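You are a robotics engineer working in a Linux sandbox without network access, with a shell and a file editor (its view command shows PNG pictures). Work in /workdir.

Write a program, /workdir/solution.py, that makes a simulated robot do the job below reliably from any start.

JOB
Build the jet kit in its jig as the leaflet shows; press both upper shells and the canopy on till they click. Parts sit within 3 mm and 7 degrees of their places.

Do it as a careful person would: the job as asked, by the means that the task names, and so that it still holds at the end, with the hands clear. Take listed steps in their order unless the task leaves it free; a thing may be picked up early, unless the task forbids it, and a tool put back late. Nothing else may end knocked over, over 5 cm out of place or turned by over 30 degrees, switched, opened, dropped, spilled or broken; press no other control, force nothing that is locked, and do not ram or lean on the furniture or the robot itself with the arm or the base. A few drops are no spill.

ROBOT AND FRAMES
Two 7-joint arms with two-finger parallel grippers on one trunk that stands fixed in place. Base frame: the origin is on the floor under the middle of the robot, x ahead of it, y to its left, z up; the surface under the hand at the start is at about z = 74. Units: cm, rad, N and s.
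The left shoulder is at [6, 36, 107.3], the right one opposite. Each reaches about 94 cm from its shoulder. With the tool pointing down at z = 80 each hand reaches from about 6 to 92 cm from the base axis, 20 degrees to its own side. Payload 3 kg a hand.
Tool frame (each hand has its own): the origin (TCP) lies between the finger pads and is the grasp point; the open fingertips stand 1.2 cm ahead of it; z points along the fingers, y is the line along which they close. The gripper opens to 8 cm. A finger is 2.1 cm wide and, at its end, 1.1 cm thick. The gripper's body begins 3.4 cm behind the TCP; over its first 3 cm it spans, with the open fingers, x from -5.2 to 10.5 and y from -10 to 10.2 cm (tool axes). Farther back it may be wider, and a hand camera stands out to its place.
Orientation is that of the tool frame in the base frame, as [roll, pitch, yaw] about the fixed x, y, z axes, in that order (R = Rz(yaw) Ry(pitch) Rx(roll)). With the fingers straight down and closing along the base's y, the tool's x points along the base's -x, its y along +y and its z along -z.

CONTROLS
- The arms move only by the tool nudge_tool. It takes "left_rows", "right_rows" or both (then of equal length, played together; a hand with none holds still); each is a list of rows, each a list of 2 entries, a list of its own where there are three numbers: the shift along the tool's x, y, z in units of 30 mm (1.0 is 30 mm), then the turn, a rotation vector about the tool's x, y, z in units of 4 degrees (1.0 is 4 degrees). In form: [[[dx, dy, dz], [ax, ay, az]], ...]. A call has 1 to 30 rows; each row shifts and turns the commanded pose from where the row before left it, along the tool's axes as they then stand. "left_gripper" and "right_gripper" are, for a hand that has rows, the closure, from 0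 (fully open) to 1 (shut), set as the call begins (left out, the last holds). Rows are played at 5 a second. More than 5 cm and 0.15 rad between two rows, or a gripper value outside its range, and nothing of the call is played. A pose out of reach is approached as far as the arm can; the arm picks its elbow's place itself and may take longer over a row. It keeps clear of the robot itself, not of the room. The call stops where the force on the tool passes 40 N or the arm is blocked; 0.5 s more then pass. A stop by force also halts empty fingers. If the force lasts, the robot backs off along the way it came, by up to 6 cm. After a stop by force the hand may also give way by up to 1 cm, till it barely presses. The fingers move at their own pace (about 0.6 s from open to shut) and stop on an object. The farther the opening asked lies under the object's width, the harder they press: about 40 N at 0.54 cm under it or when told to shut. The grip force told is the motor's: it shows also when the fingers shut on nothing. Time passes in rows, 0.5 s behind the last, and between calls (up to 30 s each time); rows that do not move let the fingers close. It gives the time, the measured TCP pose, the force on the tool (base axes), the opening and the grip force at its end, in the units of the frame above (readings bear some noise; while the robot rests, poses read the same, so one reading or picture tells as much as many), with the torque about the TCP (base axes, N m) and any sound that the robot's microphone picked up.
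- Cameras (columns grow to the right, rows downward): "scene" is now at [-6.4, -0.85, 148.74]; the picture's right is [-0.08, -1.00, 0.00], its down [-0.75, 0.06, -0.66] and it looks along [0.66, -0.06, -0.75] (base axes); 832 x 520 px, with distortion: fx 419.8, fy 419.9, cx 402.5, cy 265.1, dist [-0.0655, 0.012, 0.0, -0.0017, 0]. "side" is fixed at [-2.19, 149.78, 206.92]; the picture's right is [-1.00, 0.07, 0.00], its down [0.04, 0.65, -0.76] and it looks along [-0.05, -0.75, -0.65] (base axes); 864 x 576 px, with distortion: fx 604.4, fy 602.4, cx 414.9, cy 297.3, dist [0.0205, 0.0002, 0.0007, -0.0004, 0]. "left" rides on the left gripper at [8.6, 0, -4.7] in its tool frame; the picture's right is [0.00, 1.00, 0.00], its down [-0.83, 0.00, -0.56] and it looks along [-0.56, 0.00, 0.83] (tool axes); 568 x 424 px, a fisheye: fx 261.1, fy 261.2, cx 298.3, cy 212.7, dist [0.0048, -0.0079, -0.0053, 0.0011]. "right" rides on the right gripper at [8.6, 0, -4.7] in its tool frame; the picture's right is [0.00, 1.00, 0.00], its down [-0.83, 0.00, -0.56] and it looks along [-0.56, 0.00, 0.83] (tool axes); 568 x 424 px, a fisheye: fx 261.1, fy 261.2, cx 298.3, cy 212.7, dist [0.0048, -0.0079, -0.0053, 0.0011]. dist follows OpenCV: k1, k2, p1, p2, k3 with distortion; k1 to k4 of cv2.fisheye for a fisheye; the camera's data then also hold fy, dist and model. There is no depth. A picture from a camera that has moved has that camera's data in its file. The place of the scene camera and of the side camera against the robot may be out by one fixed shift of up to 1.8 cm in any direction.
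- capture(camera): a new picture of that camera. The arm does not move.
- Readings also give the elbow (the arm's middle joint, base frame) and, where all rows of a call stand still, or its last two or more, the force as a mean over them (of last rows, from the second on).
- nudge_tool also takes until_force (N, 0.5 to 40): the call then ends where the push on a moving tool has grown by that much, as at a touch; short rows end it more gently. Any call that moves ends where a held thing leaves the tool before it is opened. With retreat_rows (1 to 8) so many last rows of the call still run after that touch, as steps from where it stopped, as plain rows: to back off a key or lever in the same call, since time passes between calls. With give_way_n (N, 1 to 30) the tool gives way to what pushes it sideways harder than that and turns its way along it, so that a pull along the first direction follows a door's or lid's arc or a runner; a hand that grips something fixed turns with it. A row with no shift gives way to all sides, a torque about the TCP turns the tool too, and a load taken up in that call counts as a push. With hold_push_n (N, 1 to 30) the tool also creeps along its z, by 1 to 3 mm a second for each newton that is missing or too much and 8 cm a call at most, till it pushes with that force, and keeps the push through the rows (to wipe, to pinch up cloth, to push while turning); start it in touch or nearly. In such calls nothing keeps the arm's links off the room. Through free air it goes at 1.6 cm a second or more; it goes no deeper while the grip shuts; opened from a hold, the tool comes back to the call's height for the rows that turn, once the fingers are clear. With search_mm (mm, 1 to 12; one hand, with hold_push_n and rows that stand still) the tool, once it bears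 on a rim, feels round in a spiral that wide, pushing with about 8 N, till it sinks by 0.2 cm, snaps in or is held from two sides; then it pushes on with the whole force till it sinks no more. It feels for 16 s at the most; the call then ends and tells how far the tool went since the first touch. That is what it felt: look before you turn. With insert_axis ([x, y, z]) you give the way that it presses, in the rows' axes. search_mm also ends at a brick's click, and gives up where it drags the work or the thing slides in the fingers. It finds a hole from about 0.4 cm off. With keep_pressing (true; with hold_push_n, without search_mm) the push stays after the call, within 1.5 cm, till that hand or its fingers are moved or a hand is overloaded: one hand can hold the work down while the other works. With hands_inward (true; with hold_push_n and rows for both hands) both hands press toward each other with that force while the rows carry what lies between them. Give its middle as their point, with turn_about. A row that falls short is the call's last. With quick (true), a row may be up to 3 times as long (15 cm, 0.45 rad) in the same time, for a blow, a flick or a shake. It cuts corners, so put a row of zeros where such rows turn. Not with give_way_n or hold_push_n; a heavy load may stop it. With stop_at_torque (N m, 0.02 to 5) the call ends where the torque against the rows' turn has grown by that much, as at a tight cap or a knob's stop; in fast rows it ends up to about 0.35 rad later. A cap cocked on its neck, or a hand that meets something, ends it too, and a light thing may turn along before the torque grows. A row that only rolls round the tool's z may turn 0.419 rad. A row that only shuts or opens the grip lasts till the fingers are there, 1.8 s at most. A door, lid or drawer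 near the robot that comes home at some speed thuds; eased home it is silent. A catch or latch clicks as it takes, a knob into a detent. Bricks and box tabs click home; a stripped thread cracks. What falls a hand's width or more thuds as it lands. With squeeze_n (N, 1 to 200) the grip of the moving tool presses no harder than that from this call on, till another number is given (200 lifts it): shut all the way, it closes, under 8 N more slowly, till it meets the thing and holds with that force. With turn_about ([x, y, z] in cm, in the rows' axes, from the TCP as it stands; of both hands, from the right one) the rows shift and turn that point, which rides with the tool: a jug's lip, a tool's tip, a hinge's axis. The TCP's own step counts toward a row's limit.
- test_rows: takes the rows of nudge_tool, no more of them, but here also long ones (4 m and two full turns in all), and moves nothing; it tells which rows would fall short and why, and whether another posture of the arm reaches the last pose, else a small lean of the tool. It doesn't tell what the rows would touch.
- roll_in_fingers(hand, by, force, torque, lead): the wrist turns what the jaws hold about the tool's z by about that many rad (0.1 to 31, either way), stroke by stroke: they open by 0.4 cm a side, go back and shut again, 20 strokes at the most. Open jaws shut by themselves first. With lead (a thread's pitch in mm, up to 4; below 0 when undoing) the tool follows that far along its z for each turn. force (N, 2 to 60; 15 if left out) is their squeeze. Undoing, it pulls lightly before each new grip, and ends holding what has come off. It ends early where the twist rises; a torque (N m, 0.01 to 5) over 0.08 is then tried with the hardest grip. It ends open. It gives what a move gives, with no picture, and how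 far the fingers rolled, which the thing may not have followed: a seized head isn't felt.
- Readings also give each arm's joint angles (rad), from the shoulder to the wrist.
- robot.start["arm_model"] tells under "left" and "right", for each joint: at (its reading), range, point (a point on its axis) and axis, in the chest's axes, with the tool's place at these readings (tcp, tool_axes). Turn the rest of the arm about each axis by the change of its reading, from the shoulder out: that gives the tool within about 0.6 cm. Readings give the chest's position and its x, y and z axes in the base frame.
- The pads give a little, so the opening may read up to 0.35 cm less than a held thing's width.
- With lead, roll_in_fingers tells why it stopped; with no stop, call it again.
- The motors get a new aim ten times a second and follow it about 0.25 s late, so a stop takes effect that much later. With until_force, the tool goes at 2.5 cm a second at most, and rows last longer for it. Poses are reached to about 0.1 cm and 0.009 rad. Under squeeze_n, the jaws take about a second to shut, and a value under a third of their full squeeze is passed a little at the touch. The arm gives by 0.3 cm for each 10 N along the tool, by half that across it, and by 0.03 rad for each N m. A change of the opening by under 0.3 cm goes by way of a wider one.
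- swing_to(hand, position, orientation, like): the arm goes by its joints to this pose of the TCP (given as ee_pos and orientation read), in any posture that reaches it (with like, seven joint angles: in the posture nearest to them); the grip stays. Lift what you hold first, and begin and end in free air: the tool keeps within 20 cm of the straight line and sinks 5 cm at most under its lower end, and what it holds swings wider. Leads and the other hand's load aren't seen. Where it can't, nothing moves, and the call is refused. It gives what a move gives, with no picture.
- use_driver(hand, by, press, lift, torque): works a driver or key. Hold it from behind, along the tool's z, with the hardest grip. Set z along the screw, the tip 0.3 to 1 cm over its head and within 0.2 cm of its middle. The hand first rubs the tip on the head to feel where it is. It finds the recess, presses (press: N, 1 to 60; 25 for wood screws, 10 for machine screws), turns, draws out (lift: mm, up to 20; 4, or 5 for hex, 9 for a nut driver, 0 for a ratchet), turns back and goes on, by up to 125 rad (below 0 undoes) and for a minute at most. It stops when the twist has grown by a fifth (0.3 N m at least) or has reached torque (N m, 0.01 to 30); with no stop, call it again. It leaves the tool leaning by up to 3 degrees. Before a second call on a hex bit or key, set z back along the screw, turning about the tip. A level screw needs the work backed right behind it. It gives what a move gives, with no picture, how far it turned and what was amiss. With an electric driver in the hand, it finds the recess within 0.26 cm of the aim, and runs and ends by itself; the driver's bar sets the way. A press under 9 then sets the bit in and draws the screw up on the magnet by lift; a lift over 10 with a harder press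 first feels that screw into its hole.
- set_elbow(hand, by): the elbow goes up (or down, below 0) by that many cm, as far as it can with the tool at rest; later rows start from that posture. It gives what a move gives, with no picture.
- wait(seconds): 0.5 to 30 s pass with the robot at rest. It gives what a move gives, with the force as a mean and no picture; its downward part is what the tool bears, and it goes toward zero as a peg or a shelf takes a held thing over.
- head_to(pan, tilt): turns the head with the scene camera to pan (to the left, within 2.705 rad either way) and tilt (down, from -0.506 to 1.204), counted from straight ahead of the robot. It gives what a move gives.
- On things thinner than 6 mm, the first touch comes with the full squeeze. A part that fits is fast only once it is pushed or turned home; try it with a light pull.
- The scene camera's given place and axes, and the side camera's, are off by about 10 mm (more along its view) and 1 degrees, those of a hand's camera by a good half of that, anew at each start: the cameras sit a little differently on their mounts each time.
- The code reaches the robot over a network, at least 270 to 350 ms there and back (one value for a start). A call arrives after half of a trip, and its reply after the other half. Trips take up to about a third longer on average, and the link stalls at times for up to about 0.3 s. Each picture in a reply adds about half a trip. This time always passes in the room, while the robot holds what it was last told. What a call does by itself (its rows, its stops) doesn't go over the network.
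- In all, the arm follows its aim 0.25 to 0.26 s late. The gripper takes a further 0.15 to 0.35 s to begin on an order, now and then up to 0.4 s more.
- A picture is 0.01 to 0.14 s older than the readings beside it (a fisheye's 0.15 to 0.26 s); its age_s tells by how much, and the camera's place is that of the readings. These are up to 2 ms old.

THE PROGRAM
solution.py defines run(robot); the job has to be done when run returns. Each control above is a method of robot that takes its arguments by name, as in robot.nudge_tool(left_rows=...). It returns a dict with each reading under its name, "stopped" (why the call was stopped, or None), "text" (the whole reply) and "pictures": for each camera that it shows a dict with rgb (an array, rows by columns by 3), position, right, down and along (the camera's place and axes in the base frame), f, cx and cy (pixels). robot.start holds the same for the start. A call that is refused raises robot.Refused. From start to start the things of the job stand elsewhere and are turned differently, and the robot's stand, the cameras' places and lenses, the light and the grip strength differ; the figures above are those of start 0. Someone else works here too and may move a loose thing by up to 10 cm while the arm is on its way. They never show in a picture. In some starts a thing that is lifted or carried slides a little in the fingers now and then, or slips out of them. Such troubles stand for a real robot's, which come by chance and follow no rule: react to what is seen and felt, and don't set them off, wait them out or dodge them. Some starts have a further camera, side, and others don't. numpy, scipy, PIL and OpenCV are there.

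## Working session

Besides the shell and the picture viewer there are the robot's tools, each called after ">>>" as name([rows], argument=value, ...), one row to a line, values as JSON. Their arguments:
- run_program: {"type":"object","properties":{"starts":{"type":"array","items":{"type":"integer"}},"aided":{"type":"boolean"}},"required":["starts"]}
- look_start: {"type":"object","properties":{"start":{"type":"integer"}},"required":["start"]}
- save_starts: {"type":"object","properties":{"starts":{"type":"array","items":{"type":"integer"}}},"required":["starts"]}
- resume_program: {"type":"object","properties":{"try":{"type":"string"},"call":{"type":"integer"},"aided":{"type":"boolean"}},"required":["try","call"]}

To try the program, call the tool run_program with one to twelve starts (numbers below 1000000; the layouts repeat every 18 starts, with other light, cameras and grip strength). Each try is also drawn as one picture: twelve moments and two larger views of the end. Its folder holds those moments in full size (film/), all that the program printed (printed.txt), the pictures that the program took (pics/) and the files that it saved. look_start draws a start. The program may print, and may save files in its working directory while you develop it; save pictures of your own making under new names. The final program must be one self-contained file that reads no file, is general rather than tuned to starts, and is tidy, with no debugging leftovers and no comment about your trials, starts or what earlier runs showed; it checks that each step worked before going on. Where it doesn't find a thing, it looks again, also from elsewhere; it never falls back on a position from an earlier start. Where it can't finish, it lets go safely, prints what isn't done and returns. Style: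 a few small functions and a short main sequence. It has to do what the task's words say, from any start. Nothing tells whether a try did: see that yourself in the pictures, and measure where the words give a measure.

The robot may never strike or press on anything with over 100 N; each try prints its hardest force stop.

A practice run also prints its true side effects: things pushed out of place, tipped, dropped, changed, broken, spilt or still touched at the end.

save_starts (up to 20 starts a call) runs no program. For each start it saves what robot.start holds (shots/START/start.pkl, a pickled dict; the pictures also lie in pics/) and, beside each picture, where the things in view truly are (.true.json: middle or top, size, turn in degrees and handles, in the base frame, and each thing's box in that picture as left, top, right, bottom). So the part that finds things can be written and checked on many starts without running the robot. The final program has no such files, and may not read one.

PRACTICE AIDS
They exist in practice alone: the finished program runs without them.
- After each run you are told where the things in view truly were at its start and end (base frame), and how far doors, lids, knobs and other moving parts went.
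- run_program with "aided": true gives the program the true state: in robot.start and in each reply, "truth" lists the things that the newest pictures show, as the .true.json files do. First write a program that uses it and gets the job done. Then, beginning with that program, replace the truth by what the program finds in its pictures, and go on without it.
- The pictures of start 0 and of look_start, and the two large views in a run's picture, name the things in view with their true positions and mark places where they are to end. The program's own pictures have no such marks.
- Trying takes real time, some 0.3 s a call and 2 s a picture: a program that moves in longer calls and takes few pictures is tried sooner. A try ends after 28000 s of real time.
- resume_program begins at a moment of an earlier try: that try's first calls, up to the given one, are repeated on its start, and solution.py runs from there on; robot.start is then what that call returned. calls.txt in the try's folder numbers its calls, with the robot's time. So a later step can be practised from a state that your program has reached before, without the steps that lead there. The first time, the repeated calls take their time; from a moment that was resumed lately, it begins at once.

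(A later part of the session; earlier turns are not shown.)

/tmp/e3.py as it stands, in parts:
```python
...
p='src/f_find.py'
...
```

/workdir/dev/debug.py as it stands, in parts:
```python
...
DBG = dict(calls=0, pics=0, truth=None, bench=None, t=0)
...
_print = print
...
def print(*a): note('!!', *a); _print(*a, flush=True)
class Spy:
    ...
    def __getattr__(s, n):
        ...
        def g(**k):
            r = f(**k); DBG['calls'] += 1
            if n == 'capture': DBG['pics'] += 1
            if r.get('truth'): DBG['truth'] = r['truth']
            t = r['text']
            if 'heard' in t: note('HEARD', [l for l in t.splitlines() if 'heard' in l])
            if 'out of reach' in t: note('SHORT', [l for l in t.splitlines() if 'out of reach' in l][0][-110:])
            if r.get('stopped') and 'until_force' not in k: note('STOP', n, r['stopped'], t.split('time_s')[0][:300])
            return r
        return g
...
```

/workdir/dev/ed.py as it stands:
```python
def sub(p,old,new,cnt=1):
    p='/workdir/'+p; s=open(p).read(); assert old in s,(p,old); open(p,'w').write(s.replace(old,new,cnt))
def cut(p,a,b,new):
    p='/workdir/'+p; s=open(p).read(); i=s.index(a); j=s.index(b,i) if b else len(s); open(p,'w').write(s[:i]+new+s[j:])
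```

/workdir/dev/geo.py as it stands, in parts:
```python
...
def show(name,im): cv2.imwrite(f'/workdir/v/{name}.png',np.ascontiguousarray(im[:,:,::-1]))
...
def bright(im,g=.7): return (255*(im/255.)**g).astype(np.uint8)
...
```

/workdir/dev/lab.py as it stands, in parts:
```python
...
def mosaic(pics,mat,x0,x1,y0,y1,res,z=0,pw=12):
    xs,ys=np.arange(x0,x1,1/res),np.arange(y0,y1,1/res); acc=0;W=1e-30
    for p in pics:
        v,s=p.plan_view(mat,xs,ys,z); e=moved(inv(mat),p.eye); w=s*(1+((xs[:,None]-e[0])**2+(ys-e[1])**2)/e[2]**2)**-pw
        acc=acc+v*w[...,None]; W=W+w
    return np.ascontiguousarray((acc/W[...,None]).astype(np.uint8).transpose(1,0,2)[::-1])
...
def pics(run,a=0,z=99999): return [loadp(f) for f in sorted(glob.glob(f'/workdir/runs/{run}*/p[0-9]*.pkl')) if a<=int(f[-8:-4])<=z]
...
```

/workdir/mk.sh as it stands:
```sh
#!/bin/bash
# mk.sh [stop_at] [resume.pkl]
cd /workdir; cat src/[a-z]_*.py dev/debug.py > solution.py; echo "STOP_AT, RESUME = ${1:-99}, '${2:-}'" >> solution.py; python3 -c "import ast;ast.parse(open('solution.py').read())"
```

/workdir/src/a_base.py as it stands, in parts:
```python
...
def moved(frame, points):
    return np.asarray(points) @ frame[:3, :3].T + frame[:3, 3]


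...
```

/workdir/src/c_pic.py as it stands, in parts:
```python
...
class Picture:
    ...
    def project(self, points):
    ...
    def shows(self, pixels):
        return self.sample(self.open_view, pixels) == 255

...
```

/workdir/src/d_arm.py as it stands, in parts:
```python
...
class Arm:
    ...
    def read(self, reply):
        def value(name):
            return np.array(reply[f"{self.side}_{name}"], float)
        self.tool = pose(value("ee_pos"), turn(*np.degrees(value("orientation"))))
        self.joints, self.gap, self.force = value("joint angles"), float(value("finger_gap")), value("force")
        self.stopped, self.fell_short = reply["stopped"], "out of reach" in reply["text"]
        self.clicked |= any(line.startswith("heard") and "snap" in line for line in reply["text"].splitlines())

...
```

```bash
cd /workdir; ./lg 027_start57 44 375 | grep -v track | head -120
```

```text
44 mat [50.52, 4.96, 75.0] [-0.04 -0.01 -0.05|-0.0 -0.1 0.0] missing []
44 --- 0 tub
50   located TRUE[-0.03  0.05 -0.07] dyaw0 tilt0/0
50 plan right w2.6 tcp[-0.   0.   2.1] lean0/0 c1.1 from[ -2.  -16.5   0. ]
62 gap tub -0.08 (0.1 -0.9 -0.3) [0.01 -0.01 0.00|-0.5 -0.4 0.0]
63   inhand TRUE[-0.09  0.09  0.03] dyaw0 tilt0/1
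63 held tub 0.52 0.55 [0.03 -0.01 0.01|0.3 -0.2 0.1]
66   inhand TRUE[-0.13  0.03  0.  ] dyaw-0 tilt1/0
70 touch tub [-0.03 0.01 0.32|-0.1 -0.1 -0.1] False (0.7 0.5 -0.7)
71 rub [0.03 0.06 0.03|-0.1 -0.1 -0.1] False (0.2 -1.0 3.6)
72 touch tub [-0.02 0.05 0.04|-0.1 -0.1 -0.1] False (-0.1 -0.8 0.4)
80 sits tub q0.38 q0.38 [-0.01 -0.06 0.03|-0.8 -0.2 -0.2]
80 => OK tub TRUE[-0.11  0.   -0.05] dyaw-0 tilt0/0 cpu103 real458
80 --- 1 ballast
86   located TRUE[ 0.01  0.01 -0.05] dyaw0 tilt0/0
86 plan right w1.7 tcp[-0.    0.    2.05] lean0/0 c1.8 from[ -7.8 -11.7  -0. ]
The ballast needs another try: the fingers met something on their way round the ballast.
103   located TRUE[-0.    0.03 -0.05] dyaw-0 tilt0/0
103 plan right w1.7 tcp[-0.    0.    2.05] lean0/0 c1.8 from[ -7.8 -11.7  -0. ]
The ballast needs another try: the fingers met something on their way round the ballast.
118   located TRUE[ 0.01  0.02 -0.05] dyaw1 tilt0/0
118 plan left w1.7 tcp[0.14 0.   2.12] lean6/6 c2.1 from[ -7.8 -11.7  -0. ]
The ballast needs another try: the fingers met something on their way round the ballast.
134   located TRUE[ 0.01 -0.05 -0.06] dyaw-0 tilt0/0
134 plan left w1.7 tcp[-0.    0.    2.05] lean0/0 c2.1 from[ -7.9 -11.7   0. ]
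The ballast needs another try: the fingers met something on their way round the ballast.
151   located TRUE[-0.    0.02 -0.06] dyaw0 tilt0/0
151 plan right w1.7 tcp[-0.    0.    2.05] lean0/0 c3.3 from[ -7.8 -11.7   0. ]
162 gap ballast -0.02 (0.0 0.7 -0.4) [-0.00 0.00 0.02|0.0 0.2 0.0]
163   inhand TRUE[-0.06  0.07  0.05] dyaw0 tilt0/0
163 held ballast 0.33 0.39 [-0.07 0.02 0.03|0.0 -0.3 0.1]
166   inhand TRUE[-0.03  0.03 -0.01] dyaw-0 tilt0/0
170 touch ballast [-0.04 -0.10 0.04|0.2 0.2 0.2] False (0.3 0.5 0.3)
178 sits ballast q0.50 q0.51 [-0.06 -0.03 -0.00|-1.0 1.1 0.7]
178 => OK ballast TRUE[-0.1  -0.03 -0.05] dyaw-0 tilt0/0 cpu135 real615
178 --- 2 seat
184   located TRUE[ 0.01  0.01 -0.01] dyaw0 tilt0/0
184 plan right w1.4 tcp[0.13 0.   3.1 ] lean12/12 c1.9 from[-1.9 13.7  0. ]
196 gap seat -0.06 (-0.1 0.0 -0.3) [-0.06 -0.05 0.07|0.1 -0.0 -0.4]
197   inhand TRUE[ 0.01  0.   -0.05] dyaw-0 tilt0/0
197 held seat 0.45 0.55 [-0.06 -0.01 -0.01|0.1 1.1 -0.1]
200   inhand TRUE[-0.02  0.   -0.22] dyaw-0 tilt0/0
206 touch seat [-0.05 -0.05 1.04|-0.1 -0.1 0.1] False (0.5 -0.8 -0.3)
207 rub [-0.01 0.14 0.14|0.2 0.0 0.0] False (0.3 -0.3 3.8)
208 touch seat [-0.06 0.00 0.16|0.0 0.2 0.1] False (1.1 0.1 0.8)
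216 sits seat q0.36 q0.35 [0.00 -0.01 0.04|0.5 -1.1 -0.1]
216 => OK seat TRUE[-0.15 -0.    0.04] dyaw0 tilt0/0 cpu146 real676
216 --- 3 seat
224   located TRUE[-0.03 -0.04 -0.01] dyaw-1 tilt0/0
224 plan left w1.4 tcp[0.38 0.   2.83] lean0/0 c1.2 from[ 33.5 -16.9   0. ]
237 gap seat -0.08 (0.0 -0.5 0.7) [0.04 0.03 0.02|-0.2 0.2 0.2]
238   inhand TRUE[-0.03  0.01 -0.  ] dyaw-1 tilt1/0
238 held seat 0.42 0.41 [0.02 0.04 0.02|0.2 0.4 -0.3]
241   inhand TRUE[-0.08  0.    0.  ] dyaw0 tilt0/0
247 touch seat [0.04 -0.07 0.98|0.1 0.2 -0.0] False (-0.1 0.3 0.5)
248 rub [-0.05 -0.01 0.20|0.1 0.2 -0.0] False (1.1 0.3 -0.7)
249 touch seat [-0.05 0.10 0.06|0.1 0.2 -0.0] False (-0.1 0.2 -0.5)
257 sits seat q0.32 q0.33 [-0.24 -0.09 0.07|-1.2 4.7 1.0]
257 => OK seat TRUE[-0.04 -0.05  0.04] dyaw0 tilt0/0 cpu154 real729
257 --- 4 intake
265   located TRUE[ 0.03  0.06 -0.02] dyaw-1 tilt90/89
265 via right w4.5 tcp[-0.44 -0.92  2.  ] lean1/1 c13.3 from[ -9.4 -18.2  -0.3]
278 gap intake -0.10 (0.1 0.1 1.1) [-0.07 -0.02 -0.02|-0.0 -0.1 0.1]
279   inhand TRUE[-0.07 -0.04 -0.01] dyaw-1 tilt90/89
279 held intake 0.54 0.77 [-0.02 -0.03 -0.10|-0.0 0.1 -0.4]
290   located TRUE[0.01 0.06 0.06] dyaw0 tilt90/89
290 plan right w4.5 tcp[-0.44 -0.98  2.7 ] lean59/30 c7.3 from[-2.7 -9.9  0.7]
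The intake needs another try: the fingers met something on their way round the intake.
308   located TRUE[ 0.04  0.06 -0.01] dyaw0 tilt90/89
308 via right w4.5 tcp[-0.44 -1.07  2.63] lean53/28 c8.7 from[-2.7 -9.9  0.7]
The intake needs another try: the fingers met something on their way round the intake.
323   located TRUE[ 0.04  0.06 -0.02] dyaw0 tilt90/89
323 via right w4.5 tcp[-0.44 -1.07  2.63] lean53/28 c10.2 from[-2.7 -9.9  0.7]
The intake needs another try: the fingers met something on their way round the intake.
340   located TRUE[ 0.03  0.06 -0.02] dyaw0 tilt90/89
340 via right w4.5 tcp[-0.44 -1.07  2.63] lean53/28 c11.7 from[-2.7 -9.9  0.7]
The intake needs another try: the fingers met something on their way round the intake.
356   located TRUE[0.05 0.06 0.02] dyaw0 tilt90/89
356 via right w4.5 tcp[-0.44 -1.07  2.63] lean53/28 c13.2 from[-2.7 -9.9  0.7]
The intake needs another try: the fingers met something on their way round the intake.
373   located TRUE[ 0.05  0.06 -0.01] dyaw0 tilt90/89
373 plan right w4.5 tcp[-0.44 -0.98  2.7 ] lean59/30 c14.9 from[-2.7 -9.9  0.7]
The intake needs another try: the fingers met something on their way round the intake.
```

```bash
cd /workdir; ls runs/027_start57 | grep -v pkl; sed -n '86,98p;290,302p' runs/027_start57/calls.txt | cut -c1-260; ./lg 027_start57 373 410 | grep -v track; ./lg 027_start57 530 600
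```

```text
calls.txt
film
film.png
pics
printed.txt
solution.py
86 186.7 s capture
87 198.1 s nudge_tool
88 199.4 s nudge_tool
89 200.6 s nudge_tool
90 201.9 s nudge_tool
91 203.2 s nudge_tool
92 204.4 s nudge_tool
93 205.8 s nudge_tool
94 207.1 s nudge_tool
95 208.3 s nudge_tool
96 210.2 s nudge_tool
97 212.2 s nudge_tool
98 214.8 s nudge_tool
290 645.6 s capture
291 654.7 s nudge_tool
292 655.7 s nudge_tool
293 657.0 s nudge_tool
294 658.2 s nudge_tool
295 659.5 s nudge_tool
296 660.7 s nudge_tool
297 662.0 s nudge_tool
298 663.5 s nudge_tool
299 664.8 s nudge_tool
300 666.0 s nudge_tool
301 667.7 s nudge_tool
302 669.6 s nudge_tool
373   located TRUE[ 0.05  0.06 -0.01] dyaw0 tilt90/89
373 plan right w4.5 tcp[-0.44 -0.98  2.7 ] lean59/30 c14.9 from[-2.7 -9.9  0.7]
The intake needs another try: the fingers met something on their way round the intake.
391   located TRUE[ 0.05  0.06 -0.02] dyaw-0 tilt90/89
391 plan right w4.5 tcp[-0.44 -0.98  2.7 ] lean59/30 c16.3 from[-2.7 -9.9  0.7]
399 gap intake -0.09 (-0.1 0.6 -0.5) [-0.02 -0.06 -0.26|0.0 0.3 0.2]
400   inhand TRUE[ 0.03 -0.    0.06] dyaw0 tilt90/89
400 held intake 0.48 0.86 [-0.02 0.02 0.04|-2.5 -0.5 -0.5]
403   inhand TRUE[-0.02  0.01  0.02] dyaw0 tilt1/0
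409 touch intake [0.06 -0.04 0.01|0.3 0.1 -0.2] False (-0.9 -0.7 -0.2)
534 aside rear shell right w2.3 tcp[6.57 0.   4.48] lean12/12 c2.8 from[23.7 12.7  0. ]
546 gap rear shell -0.23 (-0.4 0.1 0.8) [0.04 -0.07 0.07|0.3 0.4 0.1]
547 held rear shell 0.43 0.97 [-0.04 -0.08 0.10|0.1 0.5 0.5]
549 STOP nudge_tool stopped in row 28 (right hand): the held thing left the tool; the commanded pose is now the measured one 
The tailplane needs another try: the right hand did not get through.
561   located TRUE[-0.03 -0.02 -0.01] dyaw0 tilt0/0
561 plan left w2.4 tcp[-0.    0.    2.38] lean0/0 c1.2 from[-33.5   6.2   0. ]
572 gap tailplane -0.08 (-0.6 0.5 0.3) [-0.01 -0.01 0.01|-0.1 -0.1 0.1]
573   inhand TRUE[-0.01 -0.01  0.  ] dyaw0 tilt0/0
573 held tailplane 0.49 0.82 [0.06 0.02 0.03|-0.1 -0.4 0.1]
576   inhand TRUE[-0.03  0.02  0.01] dyaw0 tilt0/0
576 track tailplane 254 q0.39 q0.39 [-0.01 0.01 0.00|0.0 0.4 0.2]
579 touch tailplane [0.08 0.04 0.22|0.2 0.3 -0.2] False (0.1 0.2 -0.3)
580 rub [0.03 -0.01 -0.06|0.2 0.3 -0.2] False (-0.2 0.9 4.4)
581 touch tailplane [0.04 -0.02 -0.04|0.2 0.3 -0.2] False (0.1 0.4 1.4)
589 sits tailplane q0.54 q0.54 [-0.00 0.01 0.01|-0.0 -0.2 0.0]
589 => OK tailplane TRUE[ 0.03 -0.04 -0.02] dyaw-0 tilt0/0 cpu346 real1444
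589 --- 9 spar
595   located TRUE[-0.01 -0.05  0.02] dyaw-180 tilt0/0
595 plan left w2.8 tcp[-0.   0.   2.9] lean0/0 c1.2 from[-22.6   5.1   0. ]
```

```bash
cd /workdir; python3 - <<'E'
exec(open('dev/ed.py').read())
sub('dev/debug.py',"""            t = r['text']
""","""            t = r['text']
            if n != 'capture':
                sd = [s for s in ('left', 'right') if s + '_rows' in k or k.get('hand') == s] or ['left']; s_ = sd[0]
                with open('replies.txt', 'a') as o: _print(DBG['calls'], r.get('time_s'), n[:5], s_[0], len(k.get(s_ + '_rows', [])), {a: (round(b, 2) if isinstance(b, float) else b) for a, b in k.items() if isinstance(b, (int, float))}, r.get(s_ + '_ee_pos'), r.get(s_ + '_force'), r.get(s_ + '_moment'), r.get(s_ + '_finger_gap'), '|', ' '.join(l for l in t.splitlines() if not l.startswith(('left_', 'right_', 'chest', 'head pan', 'time_s', 'truth')))[:260], file=o)
""")
E
./mk.sh 2 /workdir/runs/027_start57/s01.pkl
```

```text
(no output)
```

>>> resume_program(try="027_start57", call=80, aided=true)

```text
start 57: the program ran to its end; ended at 438 s after 127 calls; force stops 0; side effects: none; picture: runs/028_start57/film.png
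truly, at the start (base frame, cm): nose ballast middle [38.8, 12.8, 75.7], turned 0.0 degrees; cockpit tub middle [34.0, 7.0, 76.0], turned -1.0 degrees; ejection seat middle [64.2, 6.9, 76.5], turned 120.0 degrees; ejection seat middle [33.6, -28.6, 76.5], turned -10.0 degrees; air intake middle [58.1, 46.4, 75.1], turned 155.0 degrees; jet engine middle [39.5, -6.2, 76.0], turned -180.0 degrees; exhaust nozzle middle [38.0, -24.1, 76.1], turned 18.0 degrees; port kit wing middle [57.8, -26.0, 76.7], turned -90.0 degrees; tail fin middle [37.5, -36.9, 77.9], turned -90.0 degrees; air intake middle [31.1, 14.4, 74.7], turned 65.0 degrees; jet engine middle [39.5, -16.0, 76.0], turned -180.0 degrees; exhaust nozzle middle [38.0, -29.9, 76.1], turned 18.0 degrees; starboard kit wing middle [56.7, -36.0, 76.7], turned -90.0 degrees; tail fin middle [42.3, -36.9, 77.9], turned -90.0 degrees; spar carrier middle [55.6, 27.6, 76.2], turned 112.0 degrees; tailplane middle [56.7, 37.1, 75.9], turned -90.0 degrees
truly, at the end (base frame, cm): nose ballast middle [50.5, 13.6, 78.3], turned 90.0 degrees; cockpit tub middle [50.5, 9.0, 78.6], turned -90.0 degrees; ejection seat middle [64.2, 6.9, 76.5], turned 120.0 degrees; ejection seat middle [33.6, -28.6, 76.5], turned -10.0 degrees; air intake middle [58.1, 46.4, 75.1], turned 155.0 degrees; jet engine middle [39.5, -6.2, 76.0], turned -180.0 degrees; exhaust nozzle middle [38.0, -24.1, 76.1], turned 18.0 degrees; port kit wing middle [57.8, -26.0, 76.7], turned -90.0 degrees; tail fin middle [37.5, -36.9, 77.9], turned -90.0 degrees; air intake middle [31.1, 14.4, 74.7], turned 65.0 degrees; jet engine middle [39.5, -16.0, 76.0], turned -180.0 degrees; exhaust nozzle middle [38.0, -29.9, 76.1], turned 18.0 degrees; starboard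 kit wing middle [56.7, -36.0, 76.7], turned -90.0 degrees; tail fin middle [42.3, -36.9, 77.9], turned -90.0 degrees; spar carrier middle [55.6, 27.6, 76.2], turned 112.0 degrees; tailplane middle [56.7, 37.1, 75.9], turned -90.0 degrees
The ballast needs another try: the fingers met something on their way round the ballast.
The ballast needs another try: the fingers met something on their way round the ballast.
The ballast needs another try: the fingers met something on their way round the ballast.
The ballast needs another try: the fingers met something on their way round the ballast.
The ballast needs another try: the fingers met something on their way round the ballast.
Stopped: dev stop. Not fitted: seat, seat, intake, intake, engine, engine, tailplane, spar, front shell, rear shell, fin, fin, canopy, nozzle, nozzle, nose cone, starboard wing, port wing.
```

```bash
cd /workdir; head -34 runs/028_start57/replies.txt | cut -c1-420
```

```text
81 174.9 nudge r 10 {'right_gripper': 0.0} [43.76, 20.06, 82.73] [-0.1, -0.2, 0.3] [0.0, 0.01, 0.01] 7.93 | right joints allow a turn about the tool's z of: [3.316, -3.316]
83 177.5 nudge r 5 {'right_gripper': 0.0} [34.94, 15.12, 82.56] [0.3, -0.8, 0.3] [0.01, -0.02, -0.01] 7.93 | right joints allow a turn about the tool's z of: [3.142, -3.84]
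85 182.1 nudge r 15 {'right_gripper': 0.0} [43.45, 18.76, 82.61] [-0.6, -0.3, 0.0] [0.0, -0.03, 0.03] 7.93 | right joints allow a turn about the tool's z of: [1.571, -5.061]
87 195.2 nudge r 27 {'right_gripper': 0.53} [38.73, 12.84, 79.91] [0.3, -0.1, -0.5] [-0.01, -0.01, 0.01] 3.72 | right joints allow a turn about the tool's z of: [4.887, -2.094]
88 196.5 nudge r 2 {} [38.67, 12.85, 78.37] [0.3, 0.4, -0.4] [0.02, 0.02, 0.02] 3.72 | right joints allow a turn about the tool's z of: [4.887, -2.094]
89 197.7 nudge r 2 {} [38.79, 12.71, 78.28] [0.1, -0.1, -0.1] [0.02, 0.0, 0.0] 3.72 | right joints allow a turn about the tool's z of: [4.887, -2.094]
90 199.0 nudge r 2 {} [38.8, 12.82, 78.29] [0.6, -0.3, 0.8] [0.01, -0.01, 0.01] 3.72 | right joints allow a turn about the tool's z of: [4.887, -2.094]
91 200.3 nudge r 5 {'until_force': 5} [38.82, 12.84, 78.16] [0.1, -0.2, -0.1] [0.0, 0.04, -0.04] 3.72 | right joints allow a turn about the tool's z of: [4.887, -2.094] stopped in row 2 (right hand): the force on the tool changed by as much as was asked; the commanded pose now lies on the row's line, as far along as the tool got
92 201.6 nudge l 2 {} [42.0, 36.02, 137.28] [0.0, -0.4, 0.6] [0.03, -0.03, 0.02] 8.01 | left joints allow a turn about the tool's z of: [4.363, -2.793]
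93 202.8 nudge r 2 {} [38.82, 12.84, 78.16] [-0.7, -0.3, 0.1] [0.0, 0.02, 0.01] 3.72 | right joints allow a turn about the tool's z of: [4.887, -2.094]
94 204.7 nudge r 3 {'right_gripper': 0.43} [38.84, 12.82, 78.18] [-0.1, 0.0, -0.6] [0.02, 0.01, 0.02] 4.52 | right joints allow a turn about the tool's z of: [4.887, -2.094]
95 206.7 nudge r 6 {} [38.85, 12.72, 82.22] [-0.8, 0.3, 0.1] [0.01, 0.0, 0.01] 4.52 | right joints allow a turn about the tool's z of: [4.887, -2.094]
96 209.3 nudge r 7 {'right_gripper': 0.0} [38.72, 16.24, 82.63] [-0.6, -0.1, -0.6] [-0.04, 0.02, -0.03] 8.01 | right joints allow a turn about the tool's z of: [4.189, -2.618]
98 212.7 nudge r 9 {'right_gripper': 0.0} [32.82, 15.1, 82.75] [0.0, 0.4, 0.8] [0.03, 0.02, 0.0] 8.01 | right joints allow a turn about the tool's z of: [3.491, -3.491]
100 217.7 nudge r 17 {'right_gripper': 0.0} [43.72, 18.65, 82.65] [-0.3, 0.7, 0.1] [0.01, 0.0, 0.0] 8.01 | right joints allow a turn about the tool's z of: [1.571, -5.061]
102 224.4 nudge r 5 {'right_gripper': 0.53} [38.87, 12.88, 79.92] [0.4, -0.3, -1.0] [-0.01, 0.0, -0.01] 3.72 | right joints allow a turn about the tool's z of: [1.745, -5.236]
103 225.7 nudge r 2 {} [38.87, 12.85, 78.3] [0.0, 0.0, 0.1] [0.0, 0.05, 0.01] 3.72 | right joints allow a turn about the tool's z of: [1.745, -5.236]
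104 227.0 nudge r 2 {} [38.88, 12.73, 78.28] [-0.3, 0.1, 0.5] [0.02, 0.02, -0.03] 3.72 | right joints allow a turn about the tool's z of: [1.745, -5.236]
105 228.2 nudge r 2 {} [38.72, 12.81, 78.26] [-0.5, -0.2, -0.4] [-0.03, 0.02, 0.03] 3.72 | right joints allow a turn about the tool's z of: [1.745, -5.236]
106 229.5 nudge r 2 {} [38.85, 12.7, 78.27] [-0.7, 0.6, -1.0] [0.0, 0.02, 0.01] 3.72 | right joints allow a turn about the tool's z of: [1.745, -5.236]
107 230.7 nudge r 2 {} [38.73, 12.83, 78.26] [0.9, -0.2, -0.1] [-0.04, 0.01, -0.01] 3.72 | right joints allow a turn about the tool's z of: [1.745, -5.236]
108 232.1 nudge r 5 {'until_force': 5} [38.8, 12.85, 78.17] [0.1, 0.2, -0.1] [0.06, -0.02, -0.02] 3.67 | right joints allow a turn about the tool's z of: [1.745, -5.236] stopped in row 2 (right hand): the force on the tool changed by as much as was asked; the commanded pose now lies on the row's line, as far along as the tool got
109 233.3 nudge l 2 {} [42.0, 36.01, 137.28] [-0.7, -0.5, -0.8] [0.01, -0.01, 0.02] 8.01 | left joints allow a turn about the tool's z of: [4.363, -2.793]
110 234.6 nudge r 2 {} [38.79, 12.86, 78.17] [0.0, -1.0, 0.8] [0.01, 0.0, 0.01] 3.72 | right joints allow a turn about the tool's z of: [1.745, -5.236]
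111 236.2 nudge r 3 {'right_gripper': 0.43} [38.77, 12.76, 78.18] [0.5, 0.2, -0.1] [0.01, -0.03, 0.03] 4.48 | right joints allow a turn about the tool's z of: [1.745, -5.236]
112 238.3 nudge r 6 {} [38.81, 12.84, 82.23] [0.0, -0.1, 1.0] [-0.01, 0.04, -0.01] 4.48 | right joints allow a turn about the tool's z of: [1.745, -5.236]
113 243.2 nudge r 19 {'right_gripper': 0.0} [41.75, 19.03, 82.63] [-0.1, -0.7, -0.3] [0.0, 0.03, 0.03] 7.98 | right joints allow a turn about the tool's z of: [3.665, -3.142]
115 245.9 nudge r 5 {'right_gripper': 0.0} [32.84, 15.16, 82.62] [0.2, 0.1, -1.2] [0.0, -0.02, 0.0] 7.98 | right joints allow a turn about the tool's z of: [3.491, -3.491]
117 250.9 nudge r 17 {'right_gripper': 0.0} [43.58, 18.72, 82.74] [-0.2, -0.2, 0.3] [-0.01, 0.01, 0.01] 7.98 | right joints allow a turn about the tool's z of: [1.571, -5.236]
119 258.8 nudge r 13 {} [57.96, -8.54, 109.49] [-1.3, -0.6, 0.0] [-0.02, -0.02, 0.02] 7.98 | right joints allow a turn about the tool's z of: [1.571, -4.014]
120 261.3 swing r 0 {} [42.03, -35.97, 137.29] [0.2, -0.9, 0.8] [-0.04, 0.01, -0.01] 7.98 | 
121 266.6 nudge l 21 {'left_gripper': 0.53} [39.19, 12.76, 79.85] [0.4, 0.2, 0.0] [0.04, 0.0, 0.02] 3.73 | left joints allow a turn about the tool's z of: [5.061, -2.269]
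122 267.8 nudge l 2 {} [38.99, 12.74, 78.45] [-0.1, 0.4, 0.1] [0.01, -0.01, -0.01] 3.73 | left joints allow a turn about the tool's z of: [5.061, -2.269]
123 269.1 nudge l 2 {} [39.19, 12.74, 78.29] [-0.3, 1.3, -0.3] [0.03, 0.01, 0.03] 3.73 | left joints allow a turn about the tool's z of: [5.061, -2.269]
```

```bash
cd /workdir; grep -n -E "until_force" runs/028_start57/replies.txt | cut -c1-130; cat > /tmp/a.py <<'E'
exec(open('/workdir/dev/lab.py').read())
P=pics('028_start57',80,90)
show('a',np.hstack([bright(p.rgb,.8) for p in P[:3]]))
E
python3 /tmp/a.py
```

```text
8:91 200.3 nudge r 5 {'until_force': 5} [38.82, 12.84, 78.16] [0.1, -0.2, -0.1] [0.0, 0.04, -0.04] 3.72 | right joints allow a tur
22:108 232.1 nudge r 5 {'until_force': 5} [38.8, 12.85, 78.17] [0.1, 0.2, -0.1] [0.06, -0.02, -0.02] 3.67 | right joints allow a t
38:127 274.3 nudge l 5 {'until_force': 5} [39.06, 12.74, 78.06] [-0.8, 0.3, 0.0] [0.0, -0.01, -0.03] 3.73 | left joints allow a tu
53:145 312.4 nudge l 5 {'until_force': 5} [38.78, 12.75, 78.16] [0.3, -0.5, 1.4] [0.05, 0.02, 0.04] 3.75 | left joints allow a tur
69:164 355.8 nudge r 5 {'until_force': 5} [38.82, 12.87, 78.12] [0.3, -0.2, 0.6] [0.05, 0.01, -0.01] 3.69 | right joints allow a t
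83:181 390.7 nudge r 5 {'until_force': 5} [38.81, 12.73, 77.01] [-0.8, -0.9, -0.6] [0.05, -0.02, -0.03] 3.75 | right joints allow 
97:197 416.5 nudge r 9 {'until_force': 3} [50.53, 13.62, 79.7] [0.0, -0.4, 0.3] [-0.01, 0.02, 0.0] 1.72 | right joints allow a tur
```

View /workdir/v/a.png

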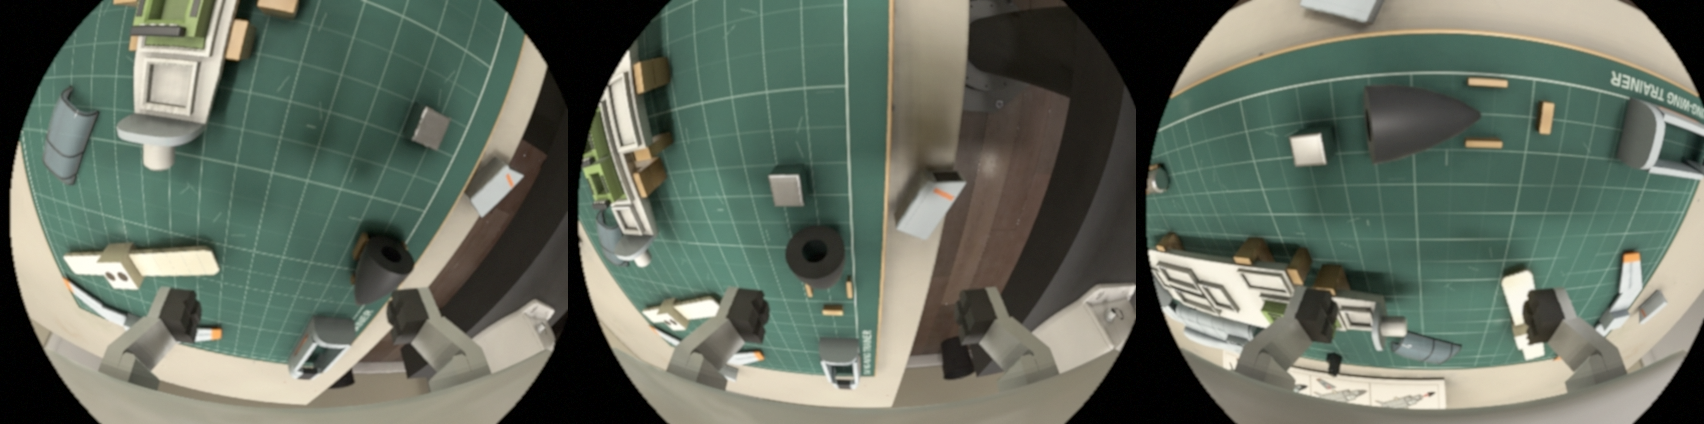

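```bash
cd /workdir; cat > /tmp/a.py <<'E'
exec(open('/workdir/dev/lab.py').read())
P=pics('027_start57',0,420); b=P[-1].bench; m=b.table
c=moved(m,(-13,-12,1.5)); out=[]
for p in P:
    p.arm=next(a for a in b.arms if a.side==p.arm.side)
    if p.shows(p.project(c[None]))[0] and norm(p.eye-c)<28:
        v=mosaic([p],m,-24,0,-20,-4,9,1.5); cv2.putText(v,str(p.n),(2,14),0,.5,(255,255,0),1); out.append(v)
print(len(out)); out=[out[i] for i in np.linspace(0,len(out)-1,21).astype(int)]
show('a',np.vstack([np.hstack(out[i:i+7]) for i in (0,7,14)]))
E
python3 /tmp/a.py
```

```text
53
```

View /workdir/v/a.png

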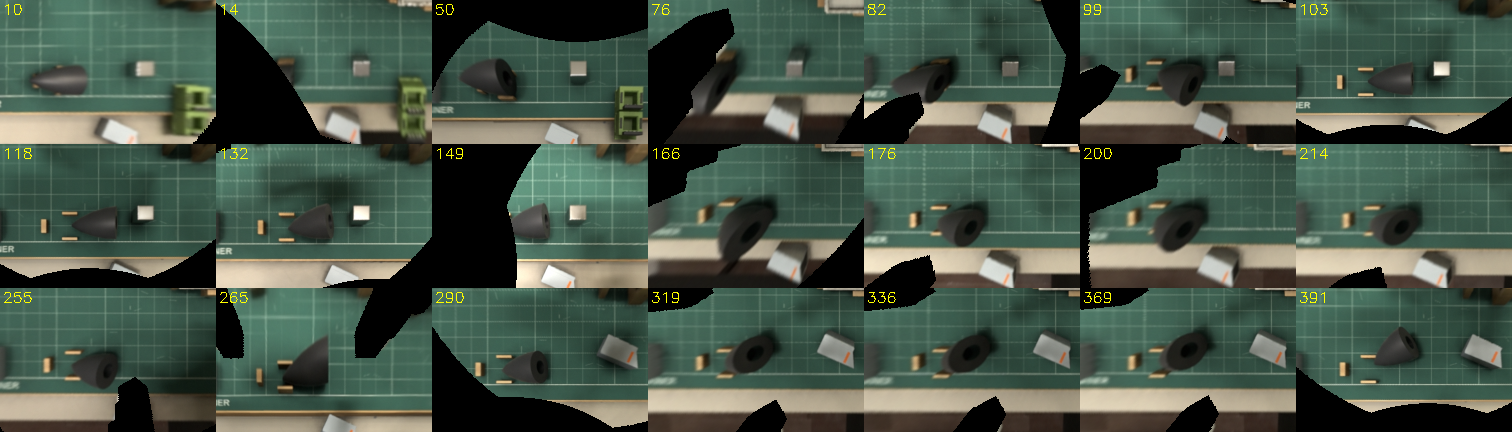

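```bash
cd /workdir
./lg 027_start71 80 185 | grep -v inhand; echo; ./lg 027_start63 450 495; echo; ./lg 027_start60 245 312
```

```text
82 sits tub q0.40 q0.40 [-0.02 0.02 0.02|0.1 0.2 0.2]
82 => OK tub TRUE[-0.03 -0.   -0.08] dyaw-0 tilt0/0 cpu104 real463
82 --- 1 ballast
88   located TRUE[ 0.02 -0.04 -0.06] dyaw-180 tilt0/0
88 plan left w1.7 tcp[0.01 0.   2.33] lean18/18 c3.0 from[-39.2 -15.   -1. ]
98 gap ballast -0.04 (0.2 -0.4 0.0) [-0.05 0.06 -0.01|0.1 -0.1 0.1]
99 held ballast 0.41 0.52 [0.09 -0.01 0.05|-0.0 -0.1 0.0]
102 track ballast 36 q0.45 q0.60 [-0.30 -0.01 0.28|-0.1 16.8 0.1]
108 touch ballast [-0.06 0.02 0.72|-0.0 -0.3 0.1] False (-0.4 -0.3 0.0)
109 rub [-0.11 0.01 0.47|-0.0 -0.3 0.0] False (-3.5 1.6 5.9)
110 touch ballast [0.01 -0.00 0.47|-0.0 -0.3 0.0] False (-0.5 0.9 1.7)
111 rub [0.11 -0.02 0.49|-0.0 -0.3 0.0] False (-1.7 1.0 2.8)
112 touch ballast [0.09 -0.02 0.50|-0.0 -0.3 0.0] False (-0.2 1.2 0.1)
113 rub [-0.04 0.03 0.46|-0.0 -0.3 0.1] False (-0.3 1.5 0.6)
114 touch ballast [0.00 0.02 0.47|-0.0 -0.3 0.0] False (-0.1 0.9 0.3)
115 rub [0.09 0.04 0.49|-0.0 -0.4 0.0] False (-1.1 0.8 3.5)
116 touch ballast [0.06 0.04 0.49|-0.0 -0.3 0.0] False (-1.4 0.3 -0.3)
118 track ballast 36 q0.35 q0.48 [0.45 0.01 -0.51|-0.2 2.1 -0.2]
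118 host [0.04 0.03 -0.00|-0.0 -0.0 -0.2]
122 touch ballast [0.03 -0.02 0.50|-0.1 -0.2 -0.2] False (-0.5 -0.7 0.6)
123 rub [-0.13 0.01 0.45|-0.2 -0.1 -0.2] False (-1.3 1.5 3.2)
124 touch ballast [-0.09 -0.00 0.46|-0.1 -0.2 -0.2] False (-0.2 1.4 0.6)
125 rub [0.22 0.09 0.51|-0.1 -0.4 -0.3] False (-0.5 0.4 3.9)
126 touch ballast [0.17 0.08 0.50|-0.1 -0.2 -0.3] False (-0.8 0.9 0.8)
127 rub [-0.03 0.07 0.45|-0.0 -0.2 -0.2] False (0.7 0.6 2.1)
128 touch ballast [-0.05 0.04 0.46|-0.1 -0.2 -0.3] False (-0.1 -0.2 0.4)
129 rub [-0.08 -0.02 0.45|-0.2 -0.2 -0.1] False (-1.5 1.5 3.7)
130 touch ballast [-0.06 -0.05 0.47|-0.2 -0.2 -0.1] False (1.2 0.0 0.6)
The ballast needs another try: the ballast does not go in.
145   located TRUE[-0.04 -0.05 -0.06] dyaw-179 tilt0/0
145 plan left w1.7 tcp[0.01 0.   2.33] lean18/18 c3.2 from[-39.  -14.7  -1. ]
159 gap ballast -0.03 (-0.4 -0.2 -0.2) [-0.11 -0.00 -0.03|-0.0 -0.2 0.4]
160 held ballast 0.46 0.90 [-0.03 -0.01 0.00|-0.0 0.3 -0.0]
163 track ballast 38 q0.72 q0.00 
168 touch ballast [-0.07 -0.07 0.02|-0.0 -0.0 0.3] False (0.4 -2.6 0.4)
176 sits ballast q0.37 q0.40 [-0.02 -0.00 0.11|-0.3 -2.6 0.4]
176 => OK ballast TRUE[-0.11 -0.04 -0.07] dyaw-180 tilt0/0 cpu121 real594
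176 --- 2 seat
183   located TRUE[-0.03  0.03 -0.01] dyaw0 tilt0/0
183 via None

452 aside rear shell left w2.3 tcp[6.57 0.   4.48] lean12/12 c2.9 from[-6.9 11.9  0. ]
467 gap rear shell -0.00 (-0.5 -0.8 -0.8) [-0.03 -0.03 0.00|0.0 0.1 0.1]
468 held rear shell 0.12 0.35 [0.04 0.01 -0.02|-1.0 -0.3 -0.4]
The spar needs another try: the rear shell does not sit in the fingers as it should.
486 wide rear shell q0.51
492 aside rear shell right w2.3 tcp[6.8 0.  4.3] lean0/0 c2.8 from[-2.2 11.9  0. ]

249   located TRUE[-0.02  0.06  0.05] dyaw-1 tilt90/89
249 via left w2.3 tcp[-1.   -0.98  1.13] lean1/1 c12.1 from[-38.7  16.   -0.3]
261 gap intake -0.14 (0.4 -0.4 -0.3) [-0.06 0.03 0.03|-0.0 0.1 0.1]
262   inhand TRUE[-0.02 -0.01 -0.05] dyaw-0 tilt90/89
262 held intake 0.55 0.63 [0.05 -0.02 -0.00|-0.4 -0.9 -0.0]
273   located TRUE[0.   0.06 0.02] dyaw-1 tilt90/89
273 plan right w4.5 tcp[-0.44 -1.07  2.62] lean29/60 c6.2 from[  0.1 -12.4   0.7]
The intake needs another try: the right hand cannot get to its place.
282 SHORT t of reach, approached as far as the arm can: row 3 (row 3: the arm is stretched; short by 0.5 cm and 0.0 rad)
288   located TRUE[0.03 0.06 0.05] dyaw-1 tilt90/89
288 plan right w4.5 tcp[-0.44 -1.07  2.62] lean29/60 c7.7 from[  0.1 -12.5   0.7]
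The intake needs another try: the right hand cannot get to its place.
294 SHORT t of reach, approached as far as the arm can: row 3 (row 3: the arm is stretched; short by 0.6 cm and 0.0 rad)
300   located TRUE[0.03 0.06 0.06] dyaw-1 tilt90/89
300 plan right w4.5 tcp[-0.44 -1.07  2.62] lean29/60 c9.2 from[  0.1 -12.5   0.7]
310 gap intake -0.09 (-6.0 -5.1 10.1) [-0.02 0.02 -0.03|-0.2 0.3 -0.1]
311   inhand TRUE[0.01 0.01 0.07] dyaw-0 tilt91/89
311 held intake 0.59 0.72 [-0.01 -0.05 -0.03|-1.0 -0.0 0.2]
```

```bash
cd /workdir; ./lg 027_start71 98 120 xxx | grep inhand;  ./lg 027_start64 505 860 'misfit|^[0-9]+ (close|found|held|track|wide)|located $|inhand $' | head -150
```

```text
99   inhand TRUE[0.   0.02 0.02] dyaw-180 tilt0/0
102   inhand TRUE[ 0.06  0.03 -0.01] dyaw180 tilt1/0
118   inhand TRUE[ 0.16 -0.02 -0.19] dyaw180 tilt17/0
514 gap rear shell -0.26 (-0.2 -1.0 -0.8) [-0.01 0.01 -0.03|-0.0 0.1 -0.0]
523 HEARD ['heard: snap']
523 touch rear shell [-0.01 0.00 0.01|0.1 0.0 0.1] True (0.2 0.8 -0.3)
524 press rear shell [-0.01 0.00 0.01|0.1 0.0 0.1] True (-0.3 -0.9 0.5)
532 sits rear shell q0.50 q0.51 [-0.03 0.01 0.04|0.1 -0.1 -0.1]
532 => OK rear shell  cpu262 real1241
532 --- 12 fin
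538   located TRUE[ 0.11 -0.02 -0.01] dyaw1 tilt0/0
538 plan left w0.4 tcp[1.  0.  3.8] lean0/0 c0.5 from[41.2 -8.2  0. ]
548 gap fin -0.14 (-0.9 0.2 -0.6) [-0.02 -0.01 0.00|0.1 0.0 0.2]
549   inhand TRUE[ 0.11 -0.03 -0.02] dyaw-0 tilt0/0
552   inhand TRUE[ 0.05 -0.03 -0.  ] dyaw0 tilt0/0
556 touch fin [0.03 0.05 0.88|0.2 -0.1 -0.2] False (0.6 0.3 0.6)
557 rub [-0.05 -0.04 0.78|0.2 -0.0 -0.3] False (-0.7 1.5 4.2)
558 touch fin [-0.07 -0.02 0.79|0.2 -0.0 -0.2] False (1.0 0.2 1.6)
559 rub [-0.04 0.05 0.73|0.2 -0.0 -0.2] False (-0.4 1.0 3.3)
560 touch fin [-0.06 0.05 0.75|0.1 -0.0 -0.2] False (-0.6 2.4 1.5)
561 rub [-0.06 0.05 0.73|0.2 0.1 -0.3] False (0.7 3.5 4.2)
562 touch fin [-0.06 0.03 0.74|0.2 -0.0 -0.3] False (-0.1 2.0 2.1)
563 rub [0.07 -0.02 0.74|0.2 0.1 -0.3] False (-0.4 3.5 4.0)
564 touch fin [0.04 -0.01 0.78|0.2 -0.0 -0.3] False (-0.6 1.5 2.0)
566   inhand TRUE[ 0.06 -0.06 -0.02] dyaw0 tilt1/0
566 host [0.19 0.06 0.00|0.0 -0.0 -0.2]
572 touch fin [0.06 0.00 0.96|0.3 -0.3 -0.2] False (0.0 0.0 -0.1)
573 rub [-0.20 0.17 0.76|0.3 0.1 0.4] False (-0.5 4.7 5.2)
574 touch fin [-0.18 0.14 0.77|0.3 0.2 0.4] False (-0.7 2.8 1.9)
575 HEARD ['heard: pop']
575 rub [0.11 0.01 0.71|0.3 -0.0 -0.0] False (-0.2 3.7 2.7)
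576 touch fin [0.07 0.02 0.75|0.3 -0.2 -0.0] False (0.1 1.8 1.6)
577 rub [-0.06 0.08 0.07|0.4 -0.0 0.1] False (0.7 4.5 1.6)
578 touch fin [-0.08 0.03 0.07|0.3 -0.1 -0.0] False (-0.1 3.1 2.3)
586 sits fin q0.41 q0.41 [-0.16 -0.00 0.16|1.1 -0.4 0.7]
586 => OK fin TRUE[-0.21 -0.    0.14] dyaw0 tilt1/0 cpu268 real1324
586 --- 13 fin
592   located TRUE[ 0.11 -0.01 -0.01] dyaw1 tilt0/0
592 plan left w0.4 tcp[1.  0.  3.8] lean0/0 c0.5 from[ 41.2 -13.    0. ]
605 gap fin -0.13 (0.7 0.6 0.8) [-0.06 -0.04 -0.08|-0.4 0.0 -0.1]
606   inhand TRUE[0.08 0.01 0.01] dyaw-0 tilt0/0
609   inhand TRUE[ 0.03 -0.    0.03] dyaw1 tilt0/0
612 touch fin [0.01 0.19 0.82|0.3 -0.1 0.3] False (0.3 0.7 0.4)
613 rub [-0.12 -0.07 0.50|0.2 0.3 0.3] False (-0.2 2.5 0.0)
614 touch fin [-0.11 -0.04 0.07|0.2 0.2 0.3] False (0.0 -0.1 0.6)
622 sits fin q0.34 q0.35 [-0.08 -0.04 0.18|-3.1 -0.6 -0.2]
622 => OK fin TRUE[-0.18  0.15  0.14] dyaw0 tilt3/0 cpu274 real1373
622 --- 14 canopy
628 plan left w3.1 tcp[ 0.3 -0.   1.8] lean0/0 c1.1 from[-41.4   1.1  -1. ]
637 gap canopy -0.18 (-0.4 -0.4 -0.9) [0.04 0.01 0.00|0.1 0.2 0.2]
644 HEARD ['heard: snap']
644 touch canopy [0.00 0.03 -0.05|0.0 -0.3 0.1] True (0.4 1.1 -2.1)
645 press canopy [0.00 0.05 -0.05|0.0 -0.3 0.1] True (0.4 0.0 -0.2)
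653 sits canopy q0.67 q0.67 [-0.02 0.00 -0.02|2.0 -0.8 -0.4]
653 => OK canopy  cpu286 real1431
653 --- 15 nozzle
659   located TRUE[-0.08  0.04 -0.  ] dyaw132 tilt90/0
659 plan left w2.2 tcp[2.05 0.   1.13] lean30/30 c3.3 from[ 27.8 -12.5   1.1]
670 gap nozzle -0.11 (0.1 0.6 0.1) [0.05 0.04 -0.04|-0.2 -0.2 -0.3]
671   inhand TRUE[-0.04 -0.03  0.02] dyaw104 tilt90/0
674   inhand TRUE[-0.03 -0.08  0.03] dyaw-90 tilt90/0
680 touch nozzle [-0.42 -0.01 0.07|0.1 -0.1 -0.2] False (0.8 -0.6 0.1)
688 sits nozzle q0.53 q0.47 [0.04 0.02 0.05|-0.6 5.9 -0.5]
688 => OK nozzle TRUE[ 0.02 -0.06 -0.17] dyaw93 tilt90/0 cpu308 real1519
688 --- 16 nozzle
694   located TRUE[-0.04  0.01 -0.  ] dyaw133 tilt90/0
694 plan left w2.2 tcp[2.05 0.   1.13] lean30/30 c7.6 from[ 33.6 -12.5   1.1]
704 gap nozzle -0.12 (0.5 -0.5 -1.0) [-0.00 -0.08 0.12|-0.2 0.0 0.3]
705   inhand TRUE[-0.03 -0.05  0.02] dyaw3 tilt90/0
708   inhand TRUE[-0.02 -0.02  0.03] dyaw95 tilt90/0
711 touch nozzle [0.05 0.00 -0.02|-0.4 0.1 0.1] False (1.0 -0.4 -1.5)
719 sits nozzle q0.50 q0.49 [0.04 -0.04 -0.07|-0.8 0.1 1.2]
719 => OK nozzle TRUE[-0.04  0.01 -0.17] dyaw-91 tilt90/0 cpu326 real1598
719 --- 17 nose cone
727 plan right w3.4 tcp[-1.5   0.    0.95] lean0/0 c1.1 from[-15.6 -13.    1.7]
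740 gap nose cone -0.14 (0.0 -0.8 0.0) [0.05 -0.03 -0.01|-0.2 -0.0 0.3]
749 touch nose cone [-0.01 0.05 -0.02|-0.0 0.1 0.4] False (-0.2 -0.3 0.1)
757 sits nose cone q0.53 q0.53 [0.01 0.02 -0.12|-0.6 -0.7 0.4]
757 => OK nose cone  cpu338 real1669
757 --- 18 starboard wing
763   located TRUE[ 0.01 -0.04 -0.04] dyaw-0 tilt0/0
763 plan right w5.9 tcp[1.69 4.2  0.8 ] lean0/0 c1.5 from[39.8  0.5  1.7]
775 gap starboard wing 0.16 (0.9 0.5 0.0) [0.01 -0.00 -0.02|0.0 -0.0 -0.2]
776   inhand TRUE[ 0.18 -0.09  0.02] dyaw-0 tilt0/0
779   inhand TRUE[ 0.15 -0.12 -0.06] dyaw0 tilt1/0
786 touch starboard wing [-0.11 -0.04 -0.06|0.1 -0.1 0.1] False (0.3 1.1 0.7)
794 sits starboard wing q0.48 q0.45 [0.03 0.18 0.02|-3.2 1.6 0.6]
794 => OK starboard wing TRUE[-0.07  0.19 -0.46] dyaw0 tilt3/0 cpu349 real1739
794 --- 19 port wing
800   located TRUE[ 0.    0.   -0.04] dyaw-0 tilt0/0
800 plan right w5.9 tcp[ 1.69 -4.2   0.55] lean0/0 c1.5 from[29.8 13.   1.7]
812 gap port wing 0.16 (0.4 1.4 0.1) [0.01 0.01 0.00|-0.1 -0.1 0.2]
813   inhand TRUE[ 0.18 -0.03 -0.02] dyaw0 tilt0/0
816   inhand TRUE[ 0.19 -0.11 -0.04] dyaw0 tilt1/0
820 touch port wing [-0.01 -3.53 -0.06|0.4 -0.1 -0.1] False (-1.4 0.2 -0.2)
821 rub [-0.05 -3.49 0.03|0.3 -0.1 0.0] False (-2.9 -0.2 0.5)
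822 touch port wing [-0.05 -3.51 0.02|0.4 -0.1 -0.1] False (-2.0 0.4 0.2)
823 rub [-0.01 -3.49 0.10|0.3 -0.1 0.1] False (-4.1 0.1 -0.3)
824 touch port wing [-0.04 -3.48 0.09|0.3 -0.1 0.3] False (-0.6 -1.0 -0.1)
825 rub [0.03 -3.49 -0.01|0.3 0.4 -0.1] False (-3.4 -0.6 -0.4)
826 touch port wing [-0.01 -3.48 -0.05|0.2 0.3 0.2] False (-1.2 0.1 -0.5)
827 rub [-0.04 -3.42 0.12|0.2 0.3 0.3] False (-5.0 -0.4 -0.5)
828 touch port wing [-0.03 -3.43 0.08|0.1 0.2 0.1] False (-2.3 -0.1 0.3)
830   inhand TRUE[ 0.21 -0.02 -0.01] dyaw-1 tilt0/0
830 host [-0.01 0.11 -0.00|0.0 0.0 0.1]
836 touch port wing [0.00 -3.56 0.00|-0.1 0.1 0.0] False (-1.8 0.0 0.7)
837 rub [0.06 -3.52 0.01|-0.2 0.1 0.2] False (-4.8 -1.0 0.1)
838 touch port wing [0.08 -3.50 -0.01|-0.1 0.1 0.1] False (-0.5 -0.4 -0.7)
839 rub [-0.13 -3.52 0.05|-0.2 0.2 0.4] False (-3.6 0.2 0.1)
840 touch port wing [-0.13 -3.52 0.05|-0.2 0.2 0.6] False (-1.5 0.7 0.6)
841 rub [0.06 -3.08 -0.06|-0.2 0.2 -0.0] False (0.7 -0.7 -0.6)
842 touch port wing [0.03 0.55 -0.07|-0.2 0.2 0.1] False (-0.8 0.1 -0.4)
850 sits port wing q0.15 q0.17 [0.41 0.66 0.34|7.4 -1.6 -3.1]
850 => NOT port wing TRUE[-0.11 -0.58 -2.93] dyaw-3 tilt4/0 cpu362 real1844
856   located TRUE[-0.01  0.06 -0.17] dyaw-0 tilt4/2
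856 plan right w5.9 tcp[ 1.86 -4.15  0.8 ] lean2/0 c1.6 from[ 5.4 -5.   0.8]
```

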